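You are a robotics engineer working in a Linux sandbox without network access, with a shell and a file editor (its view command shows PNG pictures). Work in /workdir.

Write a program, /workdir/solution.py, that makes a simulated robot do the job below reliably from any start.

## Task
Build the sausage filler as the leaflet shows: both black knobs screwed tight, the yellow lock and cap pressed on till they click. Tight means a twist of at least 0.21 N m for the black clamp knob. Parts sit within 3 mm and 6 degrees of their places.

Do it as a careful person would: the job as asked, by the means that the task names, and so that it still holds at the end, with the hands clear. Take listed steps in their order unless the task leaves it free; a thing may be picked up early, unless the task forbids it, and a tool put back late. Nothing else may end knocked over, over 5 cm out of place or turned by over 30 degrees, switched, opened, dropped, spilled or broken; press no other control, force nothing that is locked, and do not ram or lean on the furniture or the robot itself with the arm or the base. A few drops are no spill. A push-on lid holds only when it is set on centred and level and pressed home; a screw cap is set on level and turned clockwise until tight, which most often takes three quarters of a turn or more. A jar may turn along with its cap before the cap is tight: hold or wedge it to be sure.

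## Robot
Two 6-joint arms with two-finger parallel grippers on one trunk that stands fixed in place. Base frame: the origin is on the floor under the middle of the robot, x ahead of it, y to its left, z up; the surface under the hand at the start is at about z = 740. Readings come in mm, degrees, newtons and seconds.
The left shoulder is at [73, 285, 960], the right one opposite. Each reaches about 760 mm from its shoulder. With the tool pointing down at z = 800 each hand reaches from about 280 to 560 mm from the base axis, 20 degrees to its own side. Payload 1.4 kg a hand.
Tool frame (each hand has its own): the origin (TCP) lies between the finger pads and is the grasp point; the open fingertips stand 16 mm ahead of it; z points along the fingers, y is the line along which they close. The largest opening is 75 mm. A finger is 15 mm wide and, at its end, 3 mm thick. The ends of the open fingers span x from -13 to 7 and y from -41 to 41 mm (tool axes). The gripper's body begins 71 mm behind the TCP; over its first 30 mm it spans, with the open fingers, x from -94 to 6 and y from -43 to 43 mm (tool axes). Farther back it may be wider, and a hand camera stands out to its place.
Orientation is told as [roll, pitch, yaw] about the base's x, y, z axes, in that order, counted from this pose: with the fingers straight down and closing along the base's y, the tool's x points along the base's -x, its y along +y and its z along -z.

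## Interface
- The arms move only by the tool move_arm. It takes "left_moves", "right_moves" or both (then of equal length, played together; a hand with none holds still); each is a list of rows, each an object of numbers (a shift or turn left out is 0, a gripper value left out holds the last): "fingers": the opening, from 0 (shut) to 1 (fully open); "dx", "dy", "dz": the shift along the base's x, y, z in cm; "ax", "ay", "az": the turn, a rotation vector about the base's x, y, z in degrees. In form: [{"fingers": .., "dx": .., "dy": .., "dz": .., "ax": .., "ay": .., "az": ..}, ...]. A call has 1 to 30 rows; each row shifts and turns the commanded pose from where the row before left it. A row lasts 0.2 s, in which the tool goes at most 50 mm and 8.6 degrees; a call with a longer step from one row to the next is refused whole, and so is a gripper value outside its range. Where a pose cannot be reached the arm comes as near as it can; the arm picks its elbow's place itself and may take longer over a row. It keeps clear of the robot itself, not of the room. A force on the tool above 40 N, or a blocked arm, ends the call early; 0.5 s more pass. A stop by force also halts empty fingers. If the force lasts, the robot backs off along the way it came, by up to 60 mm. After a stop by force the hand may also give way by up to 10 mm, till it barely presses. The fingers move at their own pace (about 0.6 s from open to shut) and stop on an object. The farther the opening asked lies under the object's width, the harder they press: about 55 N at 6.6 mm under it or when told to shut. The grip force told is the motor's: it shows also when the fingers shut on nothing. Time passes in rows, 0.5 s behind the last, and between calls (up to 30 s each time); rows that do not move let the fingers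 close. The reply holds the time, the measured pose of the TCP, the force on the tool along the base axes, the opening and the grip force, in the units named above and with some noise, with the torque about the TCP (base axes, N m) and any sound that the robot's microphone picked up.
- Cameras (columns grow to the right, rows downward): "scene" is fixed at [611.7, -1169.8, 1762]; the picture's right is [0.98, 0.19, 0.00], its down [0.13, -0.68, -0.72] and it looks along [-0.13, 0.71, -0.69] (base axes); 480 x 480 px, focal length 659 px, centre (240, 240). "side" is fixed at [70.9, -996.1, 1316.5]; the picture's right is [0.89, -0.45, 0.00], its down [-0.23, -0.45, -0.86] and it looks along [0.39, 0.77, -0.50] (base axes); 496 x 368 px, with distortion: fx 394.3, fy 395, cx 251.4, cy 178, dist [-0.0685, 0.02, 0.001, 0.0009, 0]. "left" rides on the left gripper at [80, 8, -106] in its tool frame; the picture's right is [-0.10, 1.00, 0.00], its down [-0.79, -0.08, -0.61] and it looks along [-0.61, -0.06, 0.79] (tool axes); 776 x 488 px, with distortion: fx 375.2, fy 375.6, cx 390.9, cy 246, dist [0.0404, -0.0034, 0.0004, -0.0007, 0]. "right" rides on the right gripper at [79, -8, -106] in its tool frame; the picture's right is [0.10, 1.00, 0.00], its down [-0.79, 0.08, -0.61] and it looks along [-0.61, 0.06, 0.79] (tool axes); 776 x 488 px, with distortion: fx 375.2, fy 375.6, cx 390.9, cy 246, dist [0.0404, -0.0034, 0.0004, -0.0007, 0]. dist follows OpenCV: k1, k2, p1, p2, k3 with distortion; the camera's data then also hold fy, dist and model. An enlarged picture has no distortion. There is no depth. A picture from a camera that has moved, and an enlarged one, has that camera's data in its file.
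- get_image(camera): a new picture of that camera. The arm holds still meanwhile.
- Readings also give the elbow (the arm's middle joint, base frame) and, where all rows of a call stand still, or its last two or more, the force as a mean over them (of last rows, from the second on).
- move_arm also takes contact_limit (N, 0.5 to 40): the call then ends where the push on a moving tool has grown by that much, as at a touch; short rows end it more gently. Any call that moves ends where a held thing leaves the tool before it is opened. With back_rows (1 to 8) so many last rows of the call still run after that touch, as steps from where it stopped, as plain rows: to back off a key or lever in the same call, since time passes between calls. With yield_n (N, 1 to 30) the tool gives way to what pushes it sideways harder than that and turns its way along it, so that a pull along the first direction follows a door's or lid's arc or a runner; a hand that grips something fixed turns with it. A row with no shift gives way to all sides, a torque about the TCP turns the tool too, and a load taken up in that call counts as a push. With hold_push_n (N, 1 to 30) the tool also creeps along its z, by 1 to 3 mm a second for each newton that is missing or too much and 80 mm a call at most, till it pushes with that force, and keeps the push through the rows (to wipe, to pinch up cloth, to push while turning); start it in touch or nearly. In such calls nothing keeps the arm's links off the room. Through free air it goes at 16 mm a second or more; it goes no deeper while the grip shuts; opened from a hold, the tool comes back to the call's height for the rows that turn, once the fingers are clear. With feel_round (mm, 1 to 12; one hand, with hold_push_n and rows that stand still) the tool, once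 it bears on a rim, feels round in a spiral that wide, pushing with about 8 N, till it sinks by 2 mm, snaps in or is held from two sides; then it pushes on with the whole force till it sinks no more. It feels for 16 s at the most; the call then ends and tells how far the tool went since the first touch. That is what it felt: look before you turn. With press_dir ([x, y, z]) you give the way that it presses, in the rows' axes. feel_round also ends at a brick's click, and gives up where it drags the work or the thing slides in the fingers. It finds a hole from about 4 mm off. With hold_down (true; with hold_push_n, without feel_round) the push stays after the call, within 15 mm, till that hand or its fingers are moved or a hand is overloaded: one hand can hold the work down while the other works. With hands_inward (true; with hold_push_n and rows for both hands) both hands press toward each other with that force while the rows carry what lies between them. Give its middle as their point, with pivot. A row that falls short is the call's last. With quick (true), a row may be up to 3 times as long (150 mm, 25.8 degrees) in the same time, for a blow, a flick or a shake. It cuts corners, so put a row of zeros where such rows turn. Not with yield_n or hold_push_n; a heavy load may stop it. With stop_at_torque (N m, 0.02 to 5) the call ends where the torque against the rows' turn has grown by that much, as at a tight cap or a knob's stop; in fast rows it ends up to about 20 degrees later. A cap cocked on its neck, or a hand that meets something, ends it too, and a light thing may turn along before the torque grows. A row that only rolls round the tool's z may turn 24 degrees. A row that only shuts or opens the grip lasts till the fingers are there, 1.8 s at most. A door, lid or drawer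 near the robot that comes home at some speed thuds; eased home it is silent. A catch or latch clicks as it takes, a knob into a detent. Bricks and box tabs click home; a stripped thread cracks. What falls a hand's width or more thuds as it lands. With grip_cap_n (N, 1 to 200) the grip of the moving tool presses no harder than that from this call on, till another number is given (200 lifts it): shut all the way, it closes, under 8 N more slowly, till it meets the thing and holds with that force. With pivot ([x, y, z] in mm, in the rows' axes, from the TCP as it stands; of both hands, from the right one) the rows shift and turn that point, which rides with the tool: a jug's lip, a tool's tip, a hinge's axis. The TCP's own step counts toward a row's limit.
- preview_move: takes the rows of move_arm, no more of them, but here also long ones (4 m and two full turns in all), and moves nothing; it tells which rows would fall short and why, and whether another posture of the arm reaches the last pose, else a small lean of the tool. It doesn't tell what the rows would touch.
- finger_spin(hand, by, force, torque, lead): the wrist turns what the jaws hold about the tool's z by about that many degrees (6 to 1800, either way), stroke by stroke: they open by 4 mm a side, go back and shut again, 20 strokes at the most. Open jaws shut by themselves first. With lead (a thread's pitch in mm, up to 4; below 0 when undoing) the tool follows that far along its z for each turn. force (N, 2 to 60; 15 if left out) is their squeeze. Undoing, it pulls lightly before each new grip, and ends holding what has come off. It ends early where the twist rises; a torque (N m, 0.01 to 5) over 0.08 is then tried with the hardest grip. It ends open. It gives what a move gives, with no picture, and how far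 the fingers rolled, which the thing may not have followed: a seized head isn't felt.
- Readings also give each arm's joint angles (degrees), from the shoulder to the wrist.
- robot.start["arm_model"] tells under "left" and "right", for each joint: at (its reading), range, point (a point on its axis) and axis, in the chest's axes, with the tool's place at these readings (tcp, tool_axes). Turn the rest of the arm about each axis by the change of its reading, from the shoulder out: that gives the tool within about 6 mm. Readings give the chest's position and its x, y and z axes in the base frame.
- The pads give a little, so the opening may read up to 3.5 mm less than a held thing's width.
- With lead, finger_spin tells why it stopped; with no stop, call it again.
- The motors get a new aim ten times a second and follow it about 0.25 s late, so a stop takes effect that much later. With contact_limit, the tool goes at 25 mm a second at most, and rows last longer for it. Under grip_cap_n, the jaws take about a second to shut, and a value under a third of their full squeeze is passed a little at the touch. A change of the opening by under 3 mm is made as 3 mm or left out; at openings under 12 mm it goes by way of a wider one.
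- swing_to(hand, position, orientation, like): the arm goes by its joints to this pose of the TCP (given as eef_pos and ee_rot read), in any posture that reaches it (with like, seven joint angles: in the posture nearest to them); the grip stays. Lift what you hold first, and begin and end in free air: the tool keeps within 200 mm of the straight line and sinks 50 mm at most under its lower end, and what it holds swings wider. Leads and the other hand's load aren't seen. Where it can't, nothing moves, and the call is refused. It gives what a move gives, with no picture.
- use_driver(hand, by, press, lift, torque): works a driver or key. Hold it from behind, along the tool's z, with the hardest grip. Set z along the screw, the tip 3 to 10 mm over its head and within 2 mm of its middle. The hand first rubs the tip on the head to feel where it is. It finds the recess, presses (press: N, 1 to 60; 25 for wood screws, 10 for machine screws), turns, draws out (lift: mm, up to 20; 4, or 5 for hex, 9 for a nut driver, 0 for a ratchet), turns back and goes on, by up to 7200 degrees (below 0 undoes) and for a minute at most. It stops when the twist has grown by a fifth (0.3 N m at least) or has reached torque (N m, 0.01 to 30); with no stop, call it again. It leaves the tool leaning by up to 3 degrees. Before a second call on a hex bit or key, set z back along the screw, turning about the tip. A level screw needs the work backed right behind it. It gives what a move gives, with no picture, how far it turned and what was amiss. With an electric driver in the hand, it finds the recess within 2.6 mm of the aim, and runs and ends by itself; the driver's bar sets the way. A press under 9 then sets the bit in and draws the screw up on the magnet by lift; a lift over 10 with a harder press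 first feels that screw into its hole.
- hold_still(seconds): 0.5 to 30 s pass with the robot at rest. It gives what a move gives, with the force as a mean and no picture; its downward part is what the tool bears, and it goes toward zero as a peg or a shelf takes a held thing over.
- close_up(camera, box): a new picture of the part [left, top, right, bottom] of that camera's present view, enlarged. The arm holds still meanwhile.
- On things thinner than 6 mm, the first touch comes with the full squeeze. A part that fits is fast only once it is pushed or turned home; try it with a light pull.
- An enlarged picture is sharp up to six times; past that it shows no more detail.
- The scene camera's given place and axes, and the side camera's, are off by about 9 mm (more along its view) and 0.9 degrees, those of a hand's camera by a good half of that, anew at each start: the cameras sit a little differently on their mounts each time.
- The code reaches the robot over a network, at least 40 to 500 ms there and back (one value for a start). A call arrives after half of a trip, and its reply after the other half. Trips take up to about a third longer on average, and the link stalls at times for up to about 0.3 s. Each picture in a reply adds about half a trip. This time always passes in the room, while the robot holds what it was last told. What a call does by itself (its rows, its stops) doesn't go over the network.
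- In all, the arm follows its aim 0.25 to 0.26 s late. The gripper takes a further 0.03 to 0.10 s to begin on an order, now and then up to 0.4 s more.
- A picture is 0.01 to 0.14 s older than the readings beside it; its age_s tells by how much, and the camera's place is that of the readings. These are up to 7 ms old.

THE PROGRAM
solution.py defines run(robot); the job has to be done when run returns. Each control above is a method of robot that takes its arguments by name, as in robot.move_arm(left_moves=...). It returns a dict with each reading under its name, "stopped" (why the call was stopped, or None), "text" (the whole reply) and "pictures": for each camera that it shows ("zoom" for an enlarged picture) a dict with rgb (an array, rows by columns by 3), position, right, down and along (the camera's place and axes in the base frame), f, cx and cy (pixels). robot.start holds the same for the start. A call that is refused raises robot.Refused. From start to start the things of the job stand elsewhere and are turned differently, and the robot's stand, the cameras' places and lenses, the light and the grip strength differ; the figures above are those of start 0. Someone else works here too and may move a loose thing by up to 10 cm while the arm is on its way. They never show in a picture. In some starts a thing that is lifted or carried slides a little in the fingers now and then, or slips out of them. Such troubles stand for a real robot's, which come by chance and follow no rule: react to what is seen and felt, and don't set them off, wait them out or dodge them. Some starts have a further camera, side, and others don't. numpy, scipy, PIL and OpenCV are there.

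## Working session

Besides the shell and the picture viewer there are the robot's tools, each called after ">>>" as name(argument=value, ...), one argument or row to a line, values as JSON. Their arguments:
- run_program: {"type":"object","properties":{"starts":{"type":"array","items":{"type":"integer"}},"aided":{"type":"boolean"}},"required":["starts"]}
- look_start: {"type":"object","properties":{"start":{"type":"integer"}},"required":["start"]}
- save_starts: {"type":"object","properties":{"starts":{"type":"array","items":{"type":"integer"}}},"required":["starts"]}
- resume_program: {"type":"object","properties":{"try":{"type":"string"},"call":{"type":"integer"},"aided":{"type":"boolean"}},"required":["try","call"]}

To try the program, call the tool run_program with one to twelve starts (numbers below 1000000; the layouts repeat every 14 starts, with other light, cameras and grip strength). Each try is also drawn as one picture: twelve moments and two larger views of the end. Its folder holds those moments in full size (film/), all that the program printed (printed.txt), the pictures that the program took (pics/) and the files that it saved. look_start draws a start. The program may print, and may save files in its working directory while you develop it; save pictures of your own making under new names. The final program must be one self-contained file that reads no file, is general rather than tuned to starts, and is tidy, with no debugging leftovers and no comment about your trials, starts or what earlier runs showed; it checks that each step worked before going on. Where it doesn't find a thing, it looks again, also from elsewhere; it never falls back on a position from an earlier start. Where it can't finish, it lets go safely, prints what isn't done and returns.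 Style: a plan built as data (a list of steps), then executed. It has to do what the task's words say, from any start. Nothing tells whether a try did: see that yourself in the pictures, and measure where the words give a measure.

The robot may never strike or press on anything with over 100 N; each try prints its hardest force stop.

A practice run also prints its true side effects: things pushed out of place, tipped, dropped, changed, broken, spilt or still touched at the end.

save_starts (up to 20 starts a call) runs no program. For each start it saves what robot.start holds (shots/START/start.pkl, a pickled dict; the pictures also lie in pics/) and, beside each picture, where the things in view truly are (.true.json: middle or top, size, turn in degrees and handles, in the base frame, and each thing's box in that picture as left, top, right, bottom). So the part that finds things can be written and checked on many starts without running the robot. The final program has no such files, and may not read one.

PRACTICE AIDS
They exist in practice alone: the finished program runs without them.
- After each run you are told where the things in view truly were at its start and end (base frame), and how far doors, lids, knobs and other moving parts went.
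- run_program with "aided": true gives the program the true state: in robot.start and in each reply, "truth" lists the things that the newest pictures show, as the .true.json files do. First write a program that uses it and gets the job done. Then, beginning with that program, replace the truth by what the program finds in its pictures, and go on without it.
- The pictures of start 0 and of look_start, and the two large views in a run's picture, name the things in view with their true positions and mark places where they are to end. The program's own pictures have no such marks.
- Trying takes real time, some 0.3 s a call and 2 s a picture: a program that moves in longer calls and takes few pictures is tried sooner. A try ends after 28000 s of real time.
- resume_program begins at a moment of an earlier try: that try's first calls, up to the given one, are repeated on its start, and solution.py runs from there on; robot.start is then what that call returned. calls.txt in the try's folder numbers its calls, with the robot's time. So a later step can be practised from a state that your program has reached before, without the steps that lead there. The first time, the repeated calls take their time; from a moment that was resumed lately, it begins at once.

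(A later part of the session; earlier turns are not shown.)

```bash
cd /workdir; ls; cp solution.py /tmp/solution_B.py; cp -r src /tmp/src_bak13; md5sum solution.py; wc -l solution.py src/*; ls -d */ | head -80
```

```text
__pycache__
build.sh
dev
mont.py
pics
runs
shots
solution.py
src
start0
truth.py
b21c01867dadc8cafc0c67a76bb043da  solution.py
  3108 solution.py
   102 src/a_geometry.py
   173 src/b_shapes.py
   293 src/c_parts.py
   242 src/d_vision.py
   236 src/e_arm.py
    90 src/f_calibration.py
    82 src/i_rig.py
   114 src/j_survey.py
   299 src/k_scene.py
   582 src/l_planning.py
   836 src/m_skills.py
    59 src/n_plan.py
  6216 total
__pycache__/
dev/
pics/
runs/
shots/
src/
start0/
```

```bash
cd /workdir; ls runs | tail -20; ls runs/*051* | head -40
```

```text
049_start80
049_start81
050_start0
050_start1
050_start11
050_start3
050_start6
050_start8
051_start82
051_start83
051_start84
051_start85
051_start86
051_start87
051_start88
051_start89
051_start90
051_start91
051_start92
051_start93
runs/051_start82:
calls.txt
film
film.png
pics
printed.txt
solution.py

runs/051_start83:
calls.txt
film
film.png
pics
printed.txt
solution.py

runs/051_start84:
calls.txt
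film
film.png
pics
printed.txt
solution.py

runs/051_start85:
calls.txt
film
film.png
pics
printed.txt
solution.py

runs/051_start86:
calls.txt
film
film.png
pics
printed.txt
solution.py
```

```bash
cd /workdir; cat src/k_scene.py
```

```text
# ---------------------------------------------------------------- what stands where

CELL, CORNER, CELLS = 4.0, np.array([100.0, -800.0]), (225, 400)
GROUND = np.dstack([*np.meshgrid(*(low + CELL * np.arange(n) for low, n in zip(CORNER, CELLS))),
                    np.full(CELLS[::-1], TABLE)])
FROM_SHOULDERS = np.array([np.linalg.norm(GROUND[..., :2] - SHOULDER[:2] * (1, side), axis=2) for side in (1, -1)])


def on_map(image, points):
    cells = np.rint((np.asarray(points)[..., :2] - CORNER) / CELL).astype(int).clip(0, np.subtract(CELLS, 1))
    return image[cells[..., 1], cells[..., 0]]


def morph(mask, operation, size):
    disc = cv2.getStructuringElement(cv2.MORPH_ELLIPSE, (size, size))
    return cv2.morphologyEx(mask.astype(np.uint8), operation, disc) > 0


def floor_maps(shots):
    """For each cell of the table: how far the pictures agree that it is bare, and that it bears wood."""
    bare, wood, seen = np.zeros((3, *CELLS[::-1]))
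    for shot in shots:
        view = view_of(shot)
        edges = cv2.morphologyEx(cv2.GaussianBlur(view.tone[..., 1], (0, 0), 1), cv2.MORPH_GRADIENT, np.ones((3, 3)))
        plain = morph(hue_mask(view, "grey") & (edges < 0.065), cv2.MORPH_OPEN, 7)
        weight = (view.project(GROUND)[1] > 50) * (300 / np.linalg.norm(GROUND - view.eye, axis=2)) ** 3
        for total, mask, level in ((bare, plain, 0), (wood, hue_mask(view, "wood"), 7), (seen, view.clear, 0)):
            total += weight * from_above(view, mask.astype(np.float32), TABLE + level, CORNER, CELLS, CELL)
    return bare / (seen + 1e-3), wood / (seen + 1e-3)


def table_top(bare):
    """The cells of the table and of a wall that may join it: the hull of the largest bare patch."""
    patches = cv2.findContours(morph(bare > 0.6, cv2.MORPH_OPEN, 7).astype(np.uint8), cv2.RETR_EXTERNAL,
                               cv2.CHAIN_APPROX_NONE)[0]
    hull = cv2.convexHull(max(patches, key=cv2.contourArea))
    return cv2.fillConvexPoly(np.zeros(bare.shape, np.uint8), hull, 1) > 0


def behind_front(top, bare):
    """Those of the table's cells that lie straight behind its front edge, where no wall joins it."""
    def front(axes, width):
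        cells = plain @ axes
        return cells[cells[:, 0] < cells[:, 0].min() + width, 1]

    plain = GROUND[top & morph(bare > 0.6, cv2.MORPH_OPEN, 7)]
    axes = max(turns(2, np.arange(-70, 71)), key=lambda axes: len(front(axes, 60)))
    along, ends = GROUND @ axes[:, 1], front(axes, 190)
    return top & (along >= ends.min()) & (along <= ends.max())


def find_leaflet(bare):
    """The leaflet: a straight foot with bare table before it and print behind it."""
    dark, reach, best = (1 - bare).astype(np.float32), 64, (-1, None)
    offsets = np.dstack(np.meshgrid(*[CELL * np.arange(-reach, reach + 1)] * 2))
    for yaw in range(-70, 71, 2):
        depth, along = np.moveaxis(offsets @ turn("z", yaw)[:2, :2], 2, 0)
        strips = [((depth > low) & (depth < high) & (np.abs(along) < 210)).astype(np.float32)
                  for low, high in ((-24, -10), (-4, 4), (10, 110))]
        before, foot, behind = (cv2.filter2D(dark, -1, strip / strip.sum()) for strip in strips)
        score = (foot - before) * np.minimum(np.minimum(behind, 0.9 - behind), 0.3)
        row, column = np.unravel_index(score.argmax(), score.shape)
        if score[row, column] > best[0]:
            best = (score[row, column], shift(*GROUND[row, column]) @ turn("z", yaw))
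    return Body(LEAFLET, best[1])


class Part(Body):
    """A part of the filler. Once built in, it has a place on the base and a seat, where it was seen to sit."""

    def __init__(self, kind, at):
        super().__init__(kind.shape, at)
        self.kind, self.stance, self.place, self.seat = kind, at, None, None

    @property
    def toppled(self):
        return bool(self.kind.falls) and lean(self.at) > 37

    def lay(self, at):
        """Puts the part there and turns it that way, but as high and as upright as its stance has it."""
        spin = (at @ inverse(self.stance))[:2, :2]
        self.at = turn("z", bearing((spin[0, 0] + spin[1, 1], spin[1, 0] - spin[0, 1]))) @ self.stance
        self.at[:2, 3] = at[:2, 3]


def judge(view, mask, kind, at, others, play=5.0):
    """Fits a lying part to a view. Gives the edges' support, the share of the part in view, and the pose."""
    body = Body(kind.shape, at, (play, play, 0.7, 1, 1, 6))
    skin = carry(at, kind.shape.skin[:150])
    share = view.sees(skin, others).mean()
    if share < 0.4:
        return 0.0, 0.0, at
    support = fit([view], [body], others, (play, 2.5, 1.2))[0][0]
    skin = carry(body.at @ inverse(at), skin)
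    pixels = view.project(skin[view.sees(skin, (body, *others))])[0].astype(int)
    hue = mask[pixels[:, 1], pixels[:, 0]].mean() if len(pixels) else 0.0
    return support * min(hue / 0.55, 1), share, body.at


def spot_parts(view, mask, kind, stances, spot, reach, others, least=0.2):
    """The poses round a spot at which one view may show such a part, with their support."""
    found, tried = [], []
    step = float(np.clip(kind.shape.reach / 12, 1.5, 3))
    for score, at in scan(view, kind.shape, mask.astype(np.uint8), stances, spot, reach, step)[:40]:
        if len(tried) < 3 and score > least and all(norm(between(at, old) * (1, 1, 1, .3, .3, .3)) > 12 for old in tried):
            tried.append(at)
            least = max(least, 0.7 * score)
            support, _, at = judge(view, mask, kind, at, others)
            found.append((support, at))
    return [item for item in found if item[0] > 0.45]


def on_table(kind):
    return shift(z=TABLE) @ kind.yaws @ kind.lying


def on_rest(kind):
    return shift(z=kind.perch) @ on_table(kind)


def on_side(kind, angle=None):
    angle = kind.falls[0] if angle is None else angle
    return shift(z=TABLE) @ spins(int(kind.shape.reach) + 6 if angle % 180 else 1) @ kind.tipped(angle)


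# Which kinds are sought in which stances, and in how many pictures: at first, and when a part may have fallen.
FIRST_SEARCHES = ((KINDS[:-2], on_rest, 2), (KINDS[-2:], on_rest, 2), (KINDS, on_rest, 8))
LATER_SEARCHES = (*FIRST_SEARCHES[:2], (KINDS, on_table, 8), ([kind for kind in KINDS if kind.falls], on_side, 4),
                  ((KNOB, CAP), functools.partial(on_side, angle=180), 4))


def find_parts(shots, stances, marks, others, depth):
    """Looks for the kinds of parts, in their stances, in the best few pictures of each marked patch of the table.

    Gives parts, each with how well all pictures bear it out; a toppled one also has to fill such a patch.
    """
    spots, counts = np.unique(np.round(GROUND[marks][:, :2] / 100) * 100, axis=0, return_counts=True)
    spots, sights, guesses = spots[counts > 5], [], []
    if not len(spots) or not stances:
        return []
    corners = np.array([around((*spot, TABLE + 20), np.array([50, 50, 20])) for spot in spots])
    for shot in shots:
        view = view_of(shot)
        seen = view.sees(corners.reshape(-1, 3), others).reshape(len(spots), -1).mean(1)
        sights.append(np.sqrt(seen) / np.linalg.norm(corners.mean(1) - view.eye, axis=1))
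    for shot, sight in zip(shots, sights):
        view = view_of(shot)
        masks = {hue: hue_mask(view, hue) for hue in {kind.hue for kind in stances}}
        for spot, kind in itertools.product(spots[sight > np.sort(sights, 0)[-depth - 1]], stances):
            found = spot_parts(view, masks[kind.hue], kind, stances[kind], spot, 58, others)
            guesses += [(support, Part(kind, at)) for support, at in found]
    kept = []
    for _, part in sorted(guesses, key=lambda guess: -guess[0]):
        if all(old.kind is not part.kind or norm(old.middle - part.middle) > 6 for old in kept):
            kept.append(part)
    apart = [0.5 + 0.9 * marks[footprint(part, 8)].mean() if part.toppled else 1 for part in kept]
    return sorted(zip(merits(shots, kept, others, 0.0) * apart, kept), key=lambda item: -item[0])


def merits(shots, parts, others, trust):
    """How well the pictures bear each part out; one that they hardly show gets the trust."""
    sums = np.tile((0.1 * trust, 0.1), (len(parts), 1))
    for view in map(view_of, shots if parts else ()):
        masks = {hue: hue_mask(view, hue) for hue in {part.kind.hue for part in parts}}
        for total, part in zip(sums, parts):
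            support, share, _ = judge(view, masks[part.kind.hue], part.kind, part.at, [b for b in others if b is not part])
            total += share * (300 / norm(part.middle - view.eye)) ** 2 * np.array([support, 1])
    return sums[:, 0] / sums[:, 1]


def footprint(body, margin):
    """The cells of the table that lie under a body or near it."""
    cells = np.rint((body.skin[:, :2] - CORNER) / CELL).astype(np.int32)
    mask = cv2.fillConvexPoly(np.zeros(CELLS[::-1], np.uint8), cv2.convexHull(cells), 1)
    return morph(mask, cv2.MORPH_DILATE, 2 * int(margin / CELL) + 1)


def distance_map(free):
    return cv2.distanceTransform(free.astype(np.uint8), cv2.DIST_L2, 5) * CELL - CELL / 2


class Boards:
    """The low wooden rests, as far as the floor map shows them."""

    def __init__(self, wood):
        self.away = distance_map(~wood)

    def gaps(self, points):
        return np.maximum(on_map(self.away, points), points[:, 2] - TABLE - 15)


class Scene:
    """Where things stand, as last seen."""

    def __init__(self, base):
        self.base, self.parts = Body(BASE, base), []
        self.leaflet = self.wood = self.boards = self.room = self.planned = None
        self.rests = {}

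    @property
    def built(self):
        return [part for part in self.parts if part.seat is not None]

    @property
    def loose(self):
        return [part for part in self.parts if part.seat is None]

    def lying(self, kind):
        return [part for part in self.loose if part.kind is kind]

    def part_on(self, seat):
        return min(self.built, key=lambda part: norm((part.place - seat)[:3, 3]))

    def move_base(self, at):
        self.base.at = at
        for part in self.built:
            part.at = at @ part.seat

    def work(self, *without):
        """The base and what is built on it, as one body that stands level."""
        whole = Group([Body(BASE, np.eye(4)), *(Body(part.shape, part.seat) for part in self.built if part not in without)])
        return Body(whole, shift(*self.base.at[:3, 3]) @ turn("z", bearing(self.base.at[:, 0])), (3, 3, 3, 0.25, 0.25, 0.7))

    def bodies(self, *without):
        return [body for body in (self.base, self.leaflet, *self.rests.values(), *self.parts) if body not in without]

    def obstacles(self, *without):
        return [body for body in (self.boards, *self.bodies()) if body not in without]

    @property
    def site(self):
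        """The base's pose for the work on it."""
        return self.base.at if self.planned is None else self.planned

    def bench(self):
        """The cells of the table that the work on the base needs."""
        return footprint(Body(BASE, self.site), 40) | footprint(Body(NOZZLE.shape, self.site @ NOZZLE_SEAT), 40)

    def lacks(self, kind):
        return kind.count - sum(part.kind is kind for part in self.parts)

    def take_in(self, shots):
        """Finds the loose parts anew in pictures of the whole table and, the first time, what else stands on it."""
        bare, wood = floor_maps(shots)
        top, first = table_top(bare), self.leaflet is None
        self.leaflet = self.leaflet or find_leaflet(bare)
        self.parts = self.built + list(itertools.compress(self.loose, merits(shots, self.loose, self.bodies(), 1.0) > 0.5))
        marks = (bare < 0.72) & (FROM_SHOULDERS.min(0) < 770) & (GROUND[..., 0] > 180) & morph(top, cv2.MORPH_ERODE, 5)
        known = [footprint(body, 8 if body is self.leaflet else 12) for body in (self.leaflet, self.base, *self.loose)]
        marks = morph(marks & ~np.any(known, 0), cv2.MORPH_OPEN, 3)
        for kinds, stances_of, depth in FIRST_SEARCHES if first else LATER_SEARCHES:
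            stances = {kind: stances_of(kind) for kind in kinds if self.lacks(kind)}
            for merit, part in find_parts(shots, stances, marks, self.bodies(), depth):
                apart = all(min(old.distance(part.skin).min(), part.distance(old.skin).min()) > -3 for old in self.parts)
                apart &= all(norm(old.middle - part.middle) > 18 for old in self.parts)
                if merit > 0.5 and apart and self.lacks(part.kind):
                    part.stance = stances[part.kind][0]
                    part.lay(part.at)
                    self.parts.append(part)
                    marks &= ~footprint(part, 14)
            marks &= ~morph(wood > 0.3, cv2.MORPH_DILATE, 3)
        if first:
            self.map_out(shots, behind_front(top, bare), wood > 0.3)

    def map_boards(self, arms):
        """Leaves the boards out where a part lies on one, or leans on one so that it could not be taken otherwise."""
        boards = Boards(self.wood)
        covered = [footprint(part, 26) for part in self.loose if on_map(self.wood, part.skin).mean() > 0.15
                   or boards.gaps(part.skin).min() < 12 and not any(takers(arms, part, [boards]))]
        self.boards = Boards(self.wood & ~np.any(covered, 0))

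    def map_out(self, shots, top, wood):
        """Notes the rests, and how far each cell of the table is from them, the leaflet and the table's edge."""
        for part in self.parts:
            level = levelled(part.at)
            if part.kind is BRIDGE:
                self.rests[BRIDGE] = Body(BRIDGE_REST, level)
            if part.kind is RING:
                self.rests[RING] = find_seal_board(shots, level, self.bodies())
            if part.kind.hue == "yellow":
                wood &= ~footprint(part, 12)
        fixed = np.any([footprint(body, 0) for body in (self.leaflet, *self.rests.values())], 0)
        wood = morph(morph(wood & ~morph(fixed, cv2.MORPH_DILATE, 9), cv2.MORPH_CLOSE, 5), cv2.MORPH_OPEN, 5)
        self.wood = wood
        self.room = distance_map(top & ~wood & ~fixed & (GROUND[..., 0] > 175))


def find_seal_board(shots, guess, others):
    """The square board under the ring."""
    tries = [Body(SEAL_BOARD, guess @ turn("z", yaw)) for yaw in range(0, 90, 10)]
    merits = np.zeros(len(tries))
    for view in map(view_of, shots):
        if view.sees(tries[0].skin[:100], others).mean() > 0.5 and norm(guess[:3, 3] - view.eye) < 550:
            for k, board in enumerate(tries):
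                support, count = fit([view], [Body(SEAL_BOARD, board.at, (3, 3, 1, 1, 1, 4))], others, (5, 2.5, 1.2))[0]
                merits[k] += support * count
    return tries[int((2 * merits + np.roll(merits, 1) + np.roll(merits, -1)).argmax())]
```

```bash
cd /workdir; for s in 83 89; do echo == $s; cat runs/051_start$s/printed.txt; wc -l runs/051_start$s/calls.txt; ls runs/051_start$s/pics | wc -l; done
```

```text
== 83
Setback: the blue ring has slipped from the fingers.
Setback: the piston has slipped from the fingers.
Setback: the piston cannot be moved.
Setback: the piston cannot be moved.
Setback: the piston cannot be moved.
Setback: the piston cannot be moved.
Setback: the piston cannot be moved.
Setback: the piston cannot be moved.
Setback: the piston cannot be moved.
Not done: fit part (piston), fit part (red bridge), fit part (washer), fit part (washer), fit part (black knob), tighten (black knob), fit part (black knob), tighten (black knob), fit part (hand wheel), fit part (yellow cap), press (yellow cap), rest
612 runs/051_start83/calls.txt
478
== 89
Setback: the fingers missed the rod.
Setback: the washer is not where it was.
Setback: the washer is not where it was.
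Setback: the washer cannot be moved.
solution.py:1490: RuntimeWarning: Mean of empty slice.
  apart = [0.5 + 0.9 * marks[footprint(part, 8)].mean() if part.toppled else 1 for part in kept]
numpy/_core/_methods.py:144: RuntimeWarning: invalid value encountered in scalar divide
  ret = ret.dtype.type(ret / rcount)
Setback: the washer is not where it was.
Setback: the washer is not to be seen on its seat.
Setback: the fingers missed the washer.
Setback: the fingers missed the washer.
Setback: the fingers missed the washer.
Setback: the washer cannot be moved.
Not done: fit part (washer), fit part (black knob), tighten (black knob), fit part (black knob), tighten (black knob), fit part (hand wheel), fit part (yellow cap), press (yellow cap), rest
1156 runs/051_start89/calls.txt
1022
```

View /workdir/runs/051_start89/film.png

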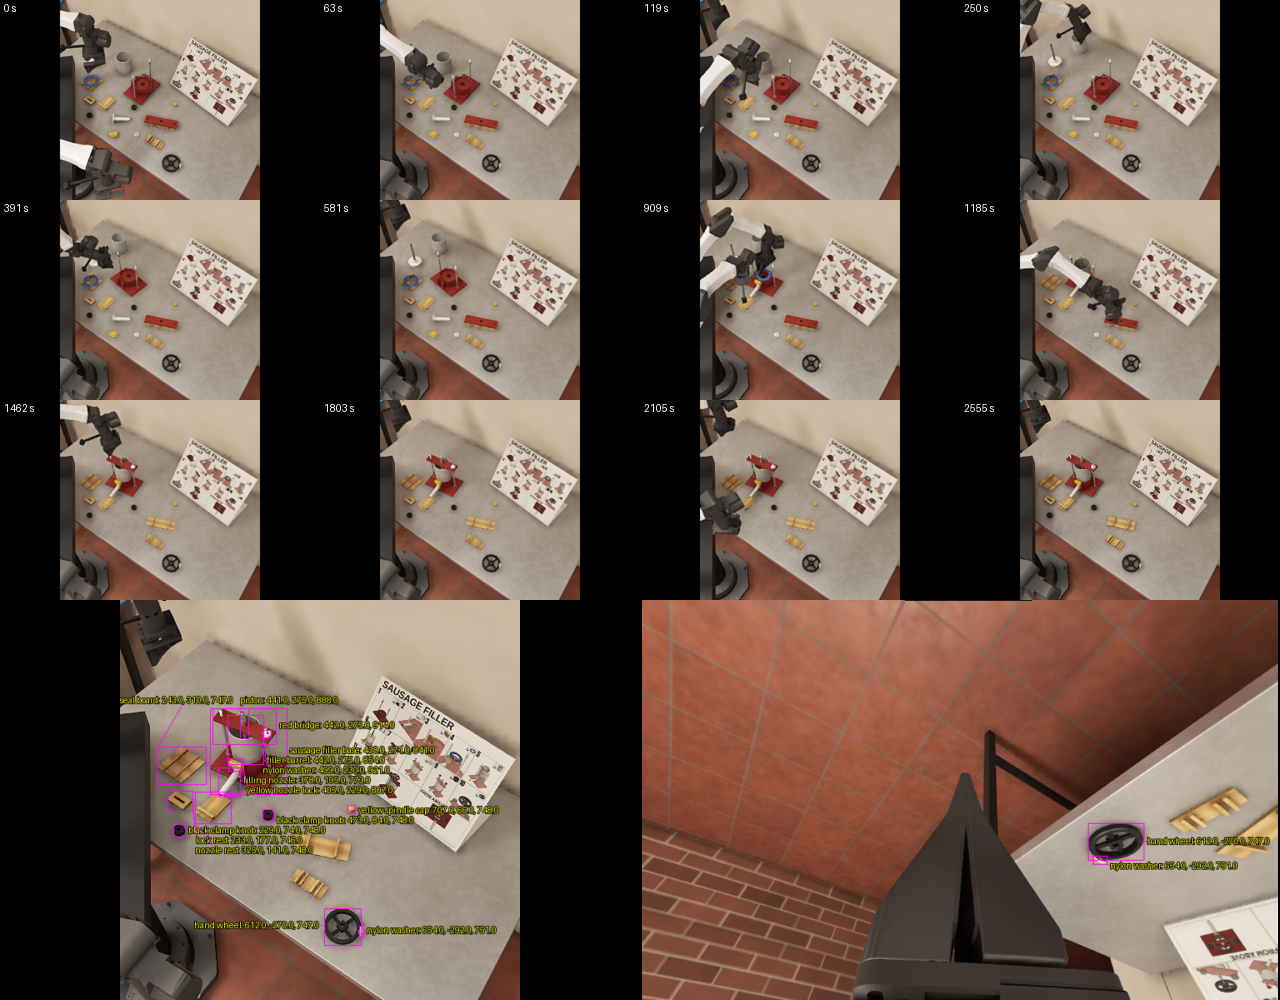

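View /workdir/runs/051_start83/film.png

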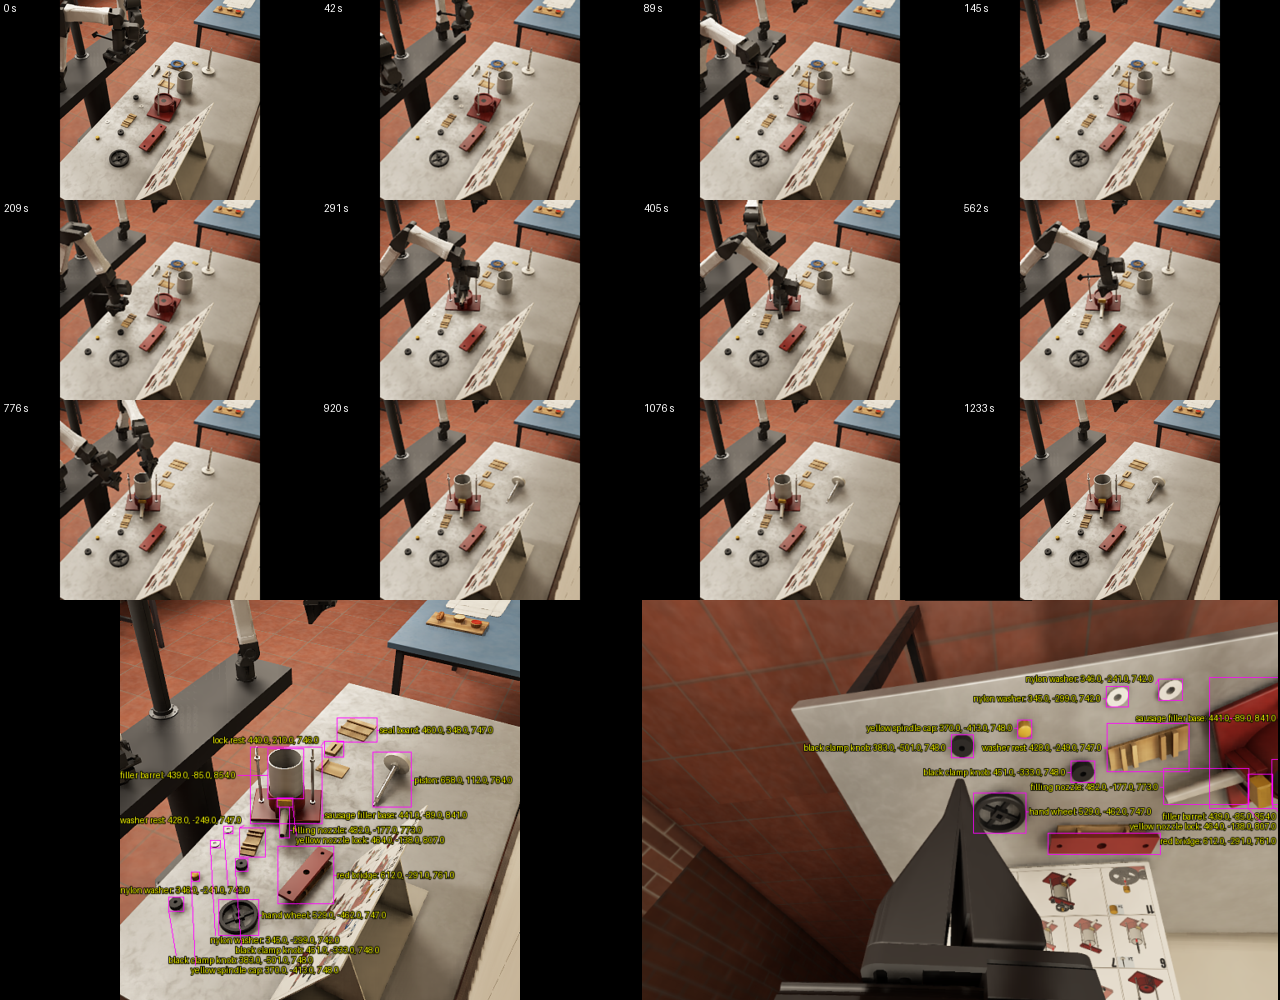

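```bash
cd /workdir; cat src/m_skills.py | sed -n 1,430p
```

```text
# ---------------------------------------------------------------- looking closely

def refit(views, body, others, reach, guesses=(), level=False):
    """Corrects a body's pose, or one of some further guesses at it, that may be off by the reach.

    Gives the support of its edges, and their number.
    """
    view, tries = views[-1], []
    for guess in (body.at, *guesses):
        start = Body(body.shape, guess)
        ray = unit(start.middle - view.eye)
        for step in [np.zeros(3), *slide(view, start, others, reach)[:3]]:
            step = step - level * ray * step[2] * ray[2] / max(ray[2] ** 2, 0.3)
            trial = Body(body.shape, shift(*step) @ guess, body.slack)
            support, count = fit(views, [trial], others, (3, 1.5, 0.7, 0.5))[0]
            tries.append((support * count / (count + 12) - 0.006 * norm(trial.middle - body.middle), support, count, trial.at))
    _, support, count, body.at = max(tries, key=lambda item: item[0])
    return support, count


def refit_work(view, work, others, reach, least=0.55):
    """Corrects the pose of the work if a view gives it at least that much support; a poor fit is tried farther off."""
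    moved, ray = copy.copy(work), unit(work.middle - view.eye)
    support, count = refit([view], moved, others, reach)
    if support < 0.68 and count > 100:
        guesses = [shift(*away * ray) @ at for at in (work.at, moved.at) for away in (-10, 10)]
        support, count = refit([view], moved, others, 22, [work.at, *guesses])
    if support > least and count > 100:
        work.at = moved.at
    return work.at is moved.at


def reconciled(part, seen, own, other):
    """Shifts of the work, each with a pose of the part, that may square two cameras' views of it.

    The other camera has seen it elsewhere. Each is least sure along its own line of sight.
    """
    step = seen.middle - part.middle
    at = shift(*-step) @ seen.at if norm(between(part.at, seen.at)[3:5]) > 2.5 else part.at
    across, aside = (way - other * (way @ other) for way in (step, own))
    found = [0 * step]
    for gap in (own * (across @ aside) / (aside @ aside + 0.05), step, across, across - 3.5 * other, across + 3.5 * other):
        if all(norm(gap - old) > 1.5 for old in found):
            found.append(gap)
    return [(-gap, at) for gap in found] + [(0 * step, shift(*step) @ at)] * (norm(step) > 1.5)


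def seen_from_afar(views, arm, part, former, others):
    """Where the other hand's views may show a part by the work.

    If it does not fit well nearby, it is also sought farther off, as it stood before the last look, slid and leaning.
    """
    swings = arm.tool @ PIVOTS @ inverse(arm.tool) if part is arm.held and part.shape.reach > 40 else PIVOTS[:0]
    near, far = (Body(part.shape, part.at, (2, 2, 2, 1, 1, 1)) for _ in range(2))
    if refit(views, near, others, 9, swings @ part.at)[0] > 0.7:
        return [near]
    slid = [at @ shift(x) for x in (-16, 16) for at in swings @ part.at if part.kind is BRIDGE]
    leaning_poses = [part.at @ spin @ turn("x", 6) @ inverse(spin) for spin in spins(8)]
    refit(views, far, others, 26, [former, *swings @ former, *swings @ part.at, *slid, *leaning_poses])
    return [near, far][:1 + (norm(between(near.at, far.at)[:5]) > 2)]


def other_stances(view, part, others, reach):
    """Fits of a small part to a view as if it were tipped otherwise: the support of its edges, their number, its pose."""
    mask = hue_mask(view, part.kind.hue).astype(np.uint8)
    for angle in (0, *part.kind.falls):
        found = max(angle, lean(part.at)) > 4 and scan(view, part.shape, mask, on_side(part.kind, angle), part.middle[:2], reach, 1)
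        if found:
            body = Body(part.shape, found[0][1], (3, 3, 1.5, *[5 if angle % 90 else 0.06] * 2, 8))
            yield *refit([view], body, others, 3, [at for _, at in found[1:4]], True), body.at


def tell_ends(view, part, others):
    """Turns a lying part end for end if the view shows that it lies that way."""
    shape, ray = part.kind.ends, part.middle - view.eye
    same, swapped = (Body(shape, part.at @ flip, (3, 3, 3, 0.06, 0.06, 4))
                     for flip in (np.eye(4), shift(z=sum(shape.walls[0][2:4])) @ turn("x", 180)))
    scores = [(support - 0.7) * count for body in (same, swapped)
              for support, count in fit([view], [body], others, (2.5, 1.2, 0.6, 0.5))]
    if scores[1] > scores[0]:
        part.stance = part.at = shift(*ray * (part.skin[:, 2].min() - swapped.skin[:, 2].min()) / ray[2]) @ swapped.at


def evidence(support, count, *_):
    return (support - 0.5) * count


def borne_out(support, count):
    """Whether so much support of so many edges is more than chance would give."""
    return support > 0.33 + 12 / (count + 18)


def nearest_turn(kind, at, wanted):
    """Of the poses that look like this one, the one that is turned most like the wanted one."""
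    if kind.symmetry is ROUND:
        return at @ turn("z", bearing((inverse(at) @ wanted)[:, 0]))
    return min(at @ kind.symmetry, key=lambda other: norm(between(other, wanted)[3:]))


def grips_well(arm, grip):
    return abs(arm.opening - grip.width + 1.5) < 4


def headway(part, grip):
    """How far a hand has to rise from a part to be clear of it."""
    return max(30, part.skin[:, 2].max() + 15 - (part.at @ grip.tool)[2, 3])


def sits_well(offset, step):
    """Whether a part that far from its seat lies on it, or only as far over it as a later push or turn will take it."""
    upright = norm(offset[3:5]) < (3 if step.drop else 5.5) and abs(offset[5]) * (step.kind is WHEEL) < 4.5
    return upright and norm(offset[:2]) < 5 and -3 < offset[2] < step.stop + 3


def box(body, margin):
    return carry(body.at, around(body.shape.middle, (body.shape.high - body.shape.low) / 2 + margin))


# ---------------------------------------------------------------- the work

ATTEMPTS = 8
# How a part may swing about the pads that hold it.
PIVOTS = np.array([shift(z=10) @ turn("y", swing) @ shift(z=-10) for swing in (-10, -5, 5, 10)])
# The flange's way into its slot: x, y and height from the slot's mouth, its roll, and the force on it.
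SIDLE = ((6, -2.8, 6, 8, None), (6, -2.8, -3, 8, (0, 0, -0.5)), (6, 1, -3, 8, (0, 2, -1)), (-5, 1, -5, 8, (-4, 1.5, -1)),
         (-3, 0.5, -11, 5, (-2.5, 0.5, -1.5)), (0, 0, -16, 0, (0, 0, -0.5)))


class Builder:
    """Does the steps of the plan."""

    def __init__(self, robot):
        self.rig, self.scene, self.watcher, self.move = Rig(robot), None, None, None
        self.arms, self.troubled = self.rig.arms, False
        self.troubles = Setback, robot.Refused, ValueError, cv2.error

    def do(self, step):
        """Does a step; after a setback it backs out, looks round and tries again. Tells whether it is done."""
        for attempt in range(ATTEMPTS):
            try:
                self.troubled = attempt > 0
                if self.troubled:
                    self.back_out()
                    self.look_round()
                getattr(self, step.action)(step)
                return True
            except self.troubles as setback:
                print(f"Setback: {setback}.")
        return False

    def back_out(self):
        """Lifts both hands clear, puts back what they hold and brings them to rest."""
        for arm in self.arms:
            move = self.move if arm.held else None
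            if move and not grips_well(arm, move.grip):
                arm.held = None
            self.rig.follow({arm: np.array([arm.joints] * 2)}, free=False)
            if not arm.held and arm.opening > 4:
                self.rig.fingers(arm, freed(move.grip) if move else arm.opening + 8)
            self.rise(arm, 130 if arm.held else np.clip(TABLE + 290 - arm.tool[2, 3], 0, 60))
        if any(arm.held for arm in self.arms):
            self.move.grip.cost += 1
            self.lay_down(replace(self.move, goal=self.move.source), self.move.grip.approach)
        self.rest()

    def rest(self, step=None):
        """Brings both hands up and away from the work."""
        arm = self.rig.other(self.watcher or self.arms[0])
        if self.scene:
            self.travel(arm, rest_posture(arm))

    def give_up(self):
        """Puts down what the hands hold and brings them clear, as far as that can be done."""
        for _ in range(3):
            with contextlib.suppress(*self.troubles):
                return self.back_out()

    # ---- getting about

    def drive(self, arm, goal):
        """Brings an arm to these joint angles round all that is in its way. Tells whether there is such a way."""
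        for margin, pace in ((16, 26 if arm.held else 34), (4, 14)):
            way = route(arm, goal, [*self.scene.obstacles(arm.held), Limb(self.rig.other(arm))], margin)
            if way and not self.rig.follow({arm: joined(*way)}, pace):
                raise Setback(f"the {arm.name} hand was stopped on its way")
            if way:
                self.rig.regain(arm)
                return True
        return False

    def retire(self, arm):
        return np.abs(arm.joints - rest_posture(arm)).max() < 5 or self.drive(arm, rest_posture(arm))

    def travel(self, arm, goal):
        """Brings an arm to these joint angles, the other one out of its way first."""
        other, self.watcher = self.rig.other(arm), None
        if not self.retire(other) and not (self.retire(arm) and self.retire(other)):
            raise Setback(f"there is no free way for the {other.name} hand")
        if np.abs(arm.joints - goal).max() > 0.5 and not self.drive(arm, goal):
            if not (self.retire(arm) and self.drive(arm, goal)):
                raise Setback(f"there is no free way for the {arm.name} hand")

    def spread(self, arm, gap):
        """Sets the gap of the empty fingers, after drawing back if they lack the room."""
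        if abs(gap - arm.opening) > 3:
            if min(clearance(arm, arm.joints, opening, self.scene.obstacles())[0]
                   for opening in np.linspace(arm.opening, gap, 8)) < 8:
                self.travel(arm, rest_posture(arm))
            self.rig.fingers(arm, gap)

    def glide(self, arm, tool, pace=10.0, **options):
        """Moves the tool along a straight line. Tells whether the move ran to its end."""
        return self.rig.follow({arm: arm.reach(straight(arm.tool, tool))}, pace, **options)

    def rise(self, arm, height, pace=10.0):
        """Moves the tool straight up, or down, as far as the arm allows."""
        path = arm.solve(np.array([shift(z=z) @ arm.tool for z in np.linspace(0, height, int(abs(height) / 5) + 2)]))
        path = path[np.minimum.accumulate(headroom(path)) > min(headroom(path[0]) - 0.5, 1)]
        return len(path) < 2 or self.rig.follow({arm: path}, pace, free=False)

    def settle(self, arm, tool, point, tolerance, tries=6, free=True):
        """Corrects the joints' stick and slip till a point of the tool would meet its goal by the shoulder's lift alone.

        The wrist, whose steps are the finest, stands in for the other joints where it can.
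        """
        for _ in range(tries):
            rates, wanted = arm.rates(arm.joints, point), arm.reach(tool) - arm.joints
            for idle in ([0, 2, 5], [0, 2], [0], [2], []):
                moves = wanted.copy()
                moves[idle] = 0
                moves[[1, 3, 4]] += np.linalg.solve(rates[[1, 3, 4]].T, (wanted - moves) @ rates)
                twist = between(arm.tools(arm.joints + moves), tool)[3:]
                if norm(twist[:2]) < 1.2 and abs(twist[2]) < 0.8:
                    break
            moves[1] *= abs(moves[1] * rates[1, 2]) > 1.8
            if not moves[[0, 1, 2, 5]].any() and norm(moves @ rates) < tolerance:
                return
            if not self.rig.follow({arm: arm.joints + [0 * moves, moves]}, 5, free=free) or norm(arm.force) > 25:
                raise Setback(f"the {arm.name} hand meets something")

    def dipped(self, arm, joints, point, depth):
        """The joints after the shoulder alone has lowered a point of the tool by that much."""
        return joints - (0, depth / arm.rates(joints, point)[1, 2], 0, 0, 0, 0)

    # ---- seeing

    def survey(self, step):
        """Learns the arms' errors and finds all things."""
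        for arm in self.arms:
            if arm.opening < WIDEST - 3:
                self.rig.fingers(arm, WIDEST)
        measure_cameras(self.rig)
        shots = sweep(self.rig)
        scene = Scene(calibrate_on_base(self.rig, spot_base(shots)[:2, 3]))
        scene.take_in(shots)
        scene.map_boards(self.arms)
        self.scene = scene
        for _ in range(2):
            if any(map(scene.lacks, KINDS)):
                self.look_round()

    def look_round(self):
        """Finds the base and the loose parts anew."""
        scene = self.scene
        if scene:
            for arm in self.arms:
                self.spread(arm, 0)
            top = max(body.skin[:, 2].max() for body in (scene.base, *scene.parts))
            shots = sweep(self.rig, next(SWEEP_OFFSETS), top + 47)
            scene.move_base(spot_base(shots, scene.work() if scene.built else None))
            scene.take_in(shots)
            scene.map_boards(self.arms)

    def overlook(self, arm):
        """Finds the base anew from above, near where it is taken to be."""
        middle = carry(self.scene.base.at, (0, 0, 50))
        choices = vantages(arm, middle, (280, 450), (-15, 35))
        choices = choices[arm.tools(choices)[:, 2, 3] > 1000]
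        for goal in choices[np.argsort(strain(arm, choices))[:30:10]]:
            self.travel(arm, goal)
            view = self.rig.look(arm)
            support, camera = sight_base(view, middle[:2], self.scene.work())
            if support > 0.7:
                return self.scene.move_base(levelled(view.camera.at @ inverse(camera)))
        raise Setback("the base is not where it was")

    def sight(self, arm, part, reach):
        """Corrects a lying part's pose by a close view. Tells whether it is there."""
        view = self.rig.look(arm, box(part, reach))
        ray = unit(part.middle - view.eye)
        unsure = reach > 10 and ray[2] > -0.6 and part.kind is not PISTON
        guesses = [shift(*away * ray[:2]) @ part.at for away in (-14, -7, 7, 14) if unsure]
        if part.kind is LOCK and reach > 10:
            guesses += [at @ shift(z=20) @ turn("y", 180) for at in (part.at, *guesses)]
        seen, others = Body(part.shape, part.at, (4, 4, 2, 0.06, 0.06, 8)), self.scene.bodies(part)
        support, count = refit([view], seen, others, reach, guesses, True)
        if part.kind.small and part.kind.falls and (reach > 10 or support < 0.6):
            other = max(other_stances(view, part, others, reach + 12), key=lambda fitted: evidence(*fitted), default=(0, 0))
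            steady = np.abs(np.subtract((0, *part.kind.falls), lean(part.at))).min() < 5
            if other[0] > max(0.6, support - 0.1) and evidence(*other) > steady * (1.15 * evidence(support, count) + 2):
                support, count = other[:2]
                part.stance = seen.at = nearest_turn(part.kind, other[2], part.at)
        found = borne_out(support, count)
        if found:
            part.at = seen.at
        if found and part.kind.ends and reach > 10:
            tell_ends(view, part, others)
        if found and part.kind is PISTON and not part.toppled:
            self.sight_square(arm, part)
        return found

    def make_sure(self, arm, part):
        """Makes sure that a part lies about where it is taken to be; a small one that does not will be sought afresh."""
        if not self.sight(arm, part, 16):
            if part.kind.small:
                self.scene.parts.remove(part)
            raise Setback(f"the {part.kind.name} is not where it was")

    def sight_square(self, arm, piston, trust=0.0):
        """Corrects the piston's turn by a close look at its spindle's square end; each degree of change costs the trust."""
        view = self.rig.look(arm, carry(piston.at, around((0, 0, 165), (12, 12, 18))))
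        tries = []
        for spin in range(-45, 45, 15):
            end = Body(SPINDLE_END, piston.at @ turn("z", spin), (8, 8, 3, 0.1, 0.1, 8))
            support, count = refit([view], end, arm.hand(), 5)
            change = bearing((inverse(piston.at) @ end.at)[:, 0])
            if support > 0.55 and count > 60:
                tries.append((support - trust * abs(change), change))
        piston.at = piston.at @ turn("z", max(tries, default=(0, 0))[1])

    def sight_held(self, arm, reach, view=None):
        """Corrects the held part's pose in the fingers. Tells whether it was made out."""
        view, back = copy.copy(view or self.rig.look(arm, box(arm.held, reach))), inverse(arm.tool)
        view.camera = Body(None, arm.mount)
        others = [Body(body.shape, back @ body.at) for body in (*arm.hand(), *self.scene.bodies(arm.held))]
        seen = Body(arm.held.shape, arm.grip, (1.5, 0.5, 1.5, 1, 3, 1))
        found = borne_out(*refit([view], seen, others, reach, PIVOTS @ arm.grip))
        if found:
            arm.hold(arm.held, arm.tool @ seen.at)
        return found

    def sight_work(self, arm):
        """Corrects the pose of the base and all that is built on it."""
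        work = self.scene.work()
        if not refit_work(self.rig.look(arm), work, [*arm.hand(), *self.scene.loose], 10):
            raise Setback("the base is not where it was")
        self.scene.move_base(work.at)

    def watch(self, arm, spot, sink):
        """Brings the other hand's camera to where it sees this hand's work, if there is such a place."""
        watcher = self.rig.other(arm)
        self.spread(watcher, 0)
        for post in watch_posts(watcher, arm, self.scene, carry(self.scene.base.at, spot), sink)[:4]:
            with contextlib.suppress(Setback):
                if self.drive(watcher, post):
                    self.watcher = watcher
                    return

    def compare(self, arm, part, spot, host=None, lenient=False):
        """Looks at the work and at a part by it, most closely round a spot, and corrects both poses.

        A host is a built-in part whose seat is corrected too. Tells whether all was made out.
        """
        scene, rig = self.scene, self.rig
        close = around(carry(scene.base.at, spot), np.array([1, 1, 0.5]) * min(part.shape.reach + 8, 50))
        views, former = [rig.look(arm), rig.look(arm, close)], part.at
        if part is arm.held:
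            self.sight_held(arm, 4, views[part.shape.reach < 50])
        work, seen = scene.work(part), Body(part.shape, part.at, (1, 1, 1, 1, 1, 1) if part is arm.held else (3, 3, 3, 3, 3, 4))
        others = [*arm.hand(), *(body for body in scene.loose if body is not part)]
        refit_work(views[0], work, [seen, *others], 10)
        camera, starts = Body(None, np.eye(4)), [(np.zeros(3), seen.at)]
        if self.watcher:
            far = [rig.look(self.watcher, np.vstack([box(scene.base, 0), box(part, 0)])), rig.look(self.watcher, close)]
            moved = Body(work.shape, work.at, (5, 5, 5, 0.4, 0.4, 0.7))
            refit_work(far[0], moved, [seen, *others], 16, 0)
            camera = far[0].camera = far[1].camera = Body(None, work.at @ inverse(moved.at) @ far[0].camera.at)
            views, starts = views + far, []
            rays = [unit(close.mean(0) - view.eye) for view in views[::2]]
            for moved in seen_from_afar(far, arm, part, former, [work, *others]):
                starts += reconciled(seen, moved, *rays)
                if part is arm.held and norm(moved.middle - seen.middle) > 9:
                    slipped = Body(part.shape, moved.at, (3, 3, 3, 3, 3, 3))
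                    refit(views[:1], slipped, [work, *others], 12, [shift(*away * rays[1]) @ moved.at for away in (-6, 6)])
                    starts += reconciled(slipped, moved, *rays)
            camera.slack = 5, 5, 5, 0.4, 0.4, 0.4
        poses, tries = (work.at, camera.at), []
        for step, seen.at in starts:
            work.at, camera.at = shift(*step) @ poses
            supports = fit(views, [work, seen], others, (2.5, 1.2, 0.6))
            tries.append((sum(support * count / (count + 30) for support, count in supports), supports, work.at, seen.at, camera.at))
        _, supports, work.at, seen.at, camera.at = max(tries, key=lambda item: item[0])
        least = 0.42 - 0.04 * lenient if part.kind is PISTON else 0.56 if part is arm.held else 0.42 + 0.08 * part.kind.small
        if supports[0][0] < 0.58 - 0.06 * lenient or supports[1][0] < least or not all(borne_out(*some) for some in supports):
            return False
        if host:
            upright = work.at @ nudged(host.place, between(host.place, host.seat) * (0, 0, 0, 0, 0, 1))
            work.shape, moved = scene.work(host).shape, Body(host.shape, upright, (0.4, 0.4, 0.3, 0.2, 0.2, 1))
            if borne_out(*fit(views, [work, seen, moved], others, (2, 1, 0.5))[2]):
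                host.seat = inverse(work.at) @ moved.at
        scene.move_base(work.at)
        if part is arm.held:
            arm.hold(part, seen.at)
        else:
            part.at = nearest_turn(part.kind, seen.at, part.at)
        return True

    # ---- taking and setting down

    def take(self, part, move):
        """Picks a part up. Tells whether it lay as the move expects; if not, the move has to be planned anew."""
        arm, grip = move.arm, move.grip
        self.move, part.at, part.stance = move, move.source, move.source
        self.spread(arm, grip.opening)
        grip.cost += 1
        self.travel(arm, arm.reach(shift(z=HOVER) @ part.at @ grip.approach))
        grip.cost -= 1
        self.make_sure(arm, part)
        change = between(move.source, part.at)
        if norm(change[:3]) > 12 or norm(change[3:]) > 7:
            part.lay(part.at)
            return False
        grip.cost += 1
        self.glide(arm, shift(z=16) @ part.at @ grip.approach)
        self.sight(arm, part, 5)
        self.grasp(arm, part, grip, HOVER)
        grip.cost -= 1
        return True
```

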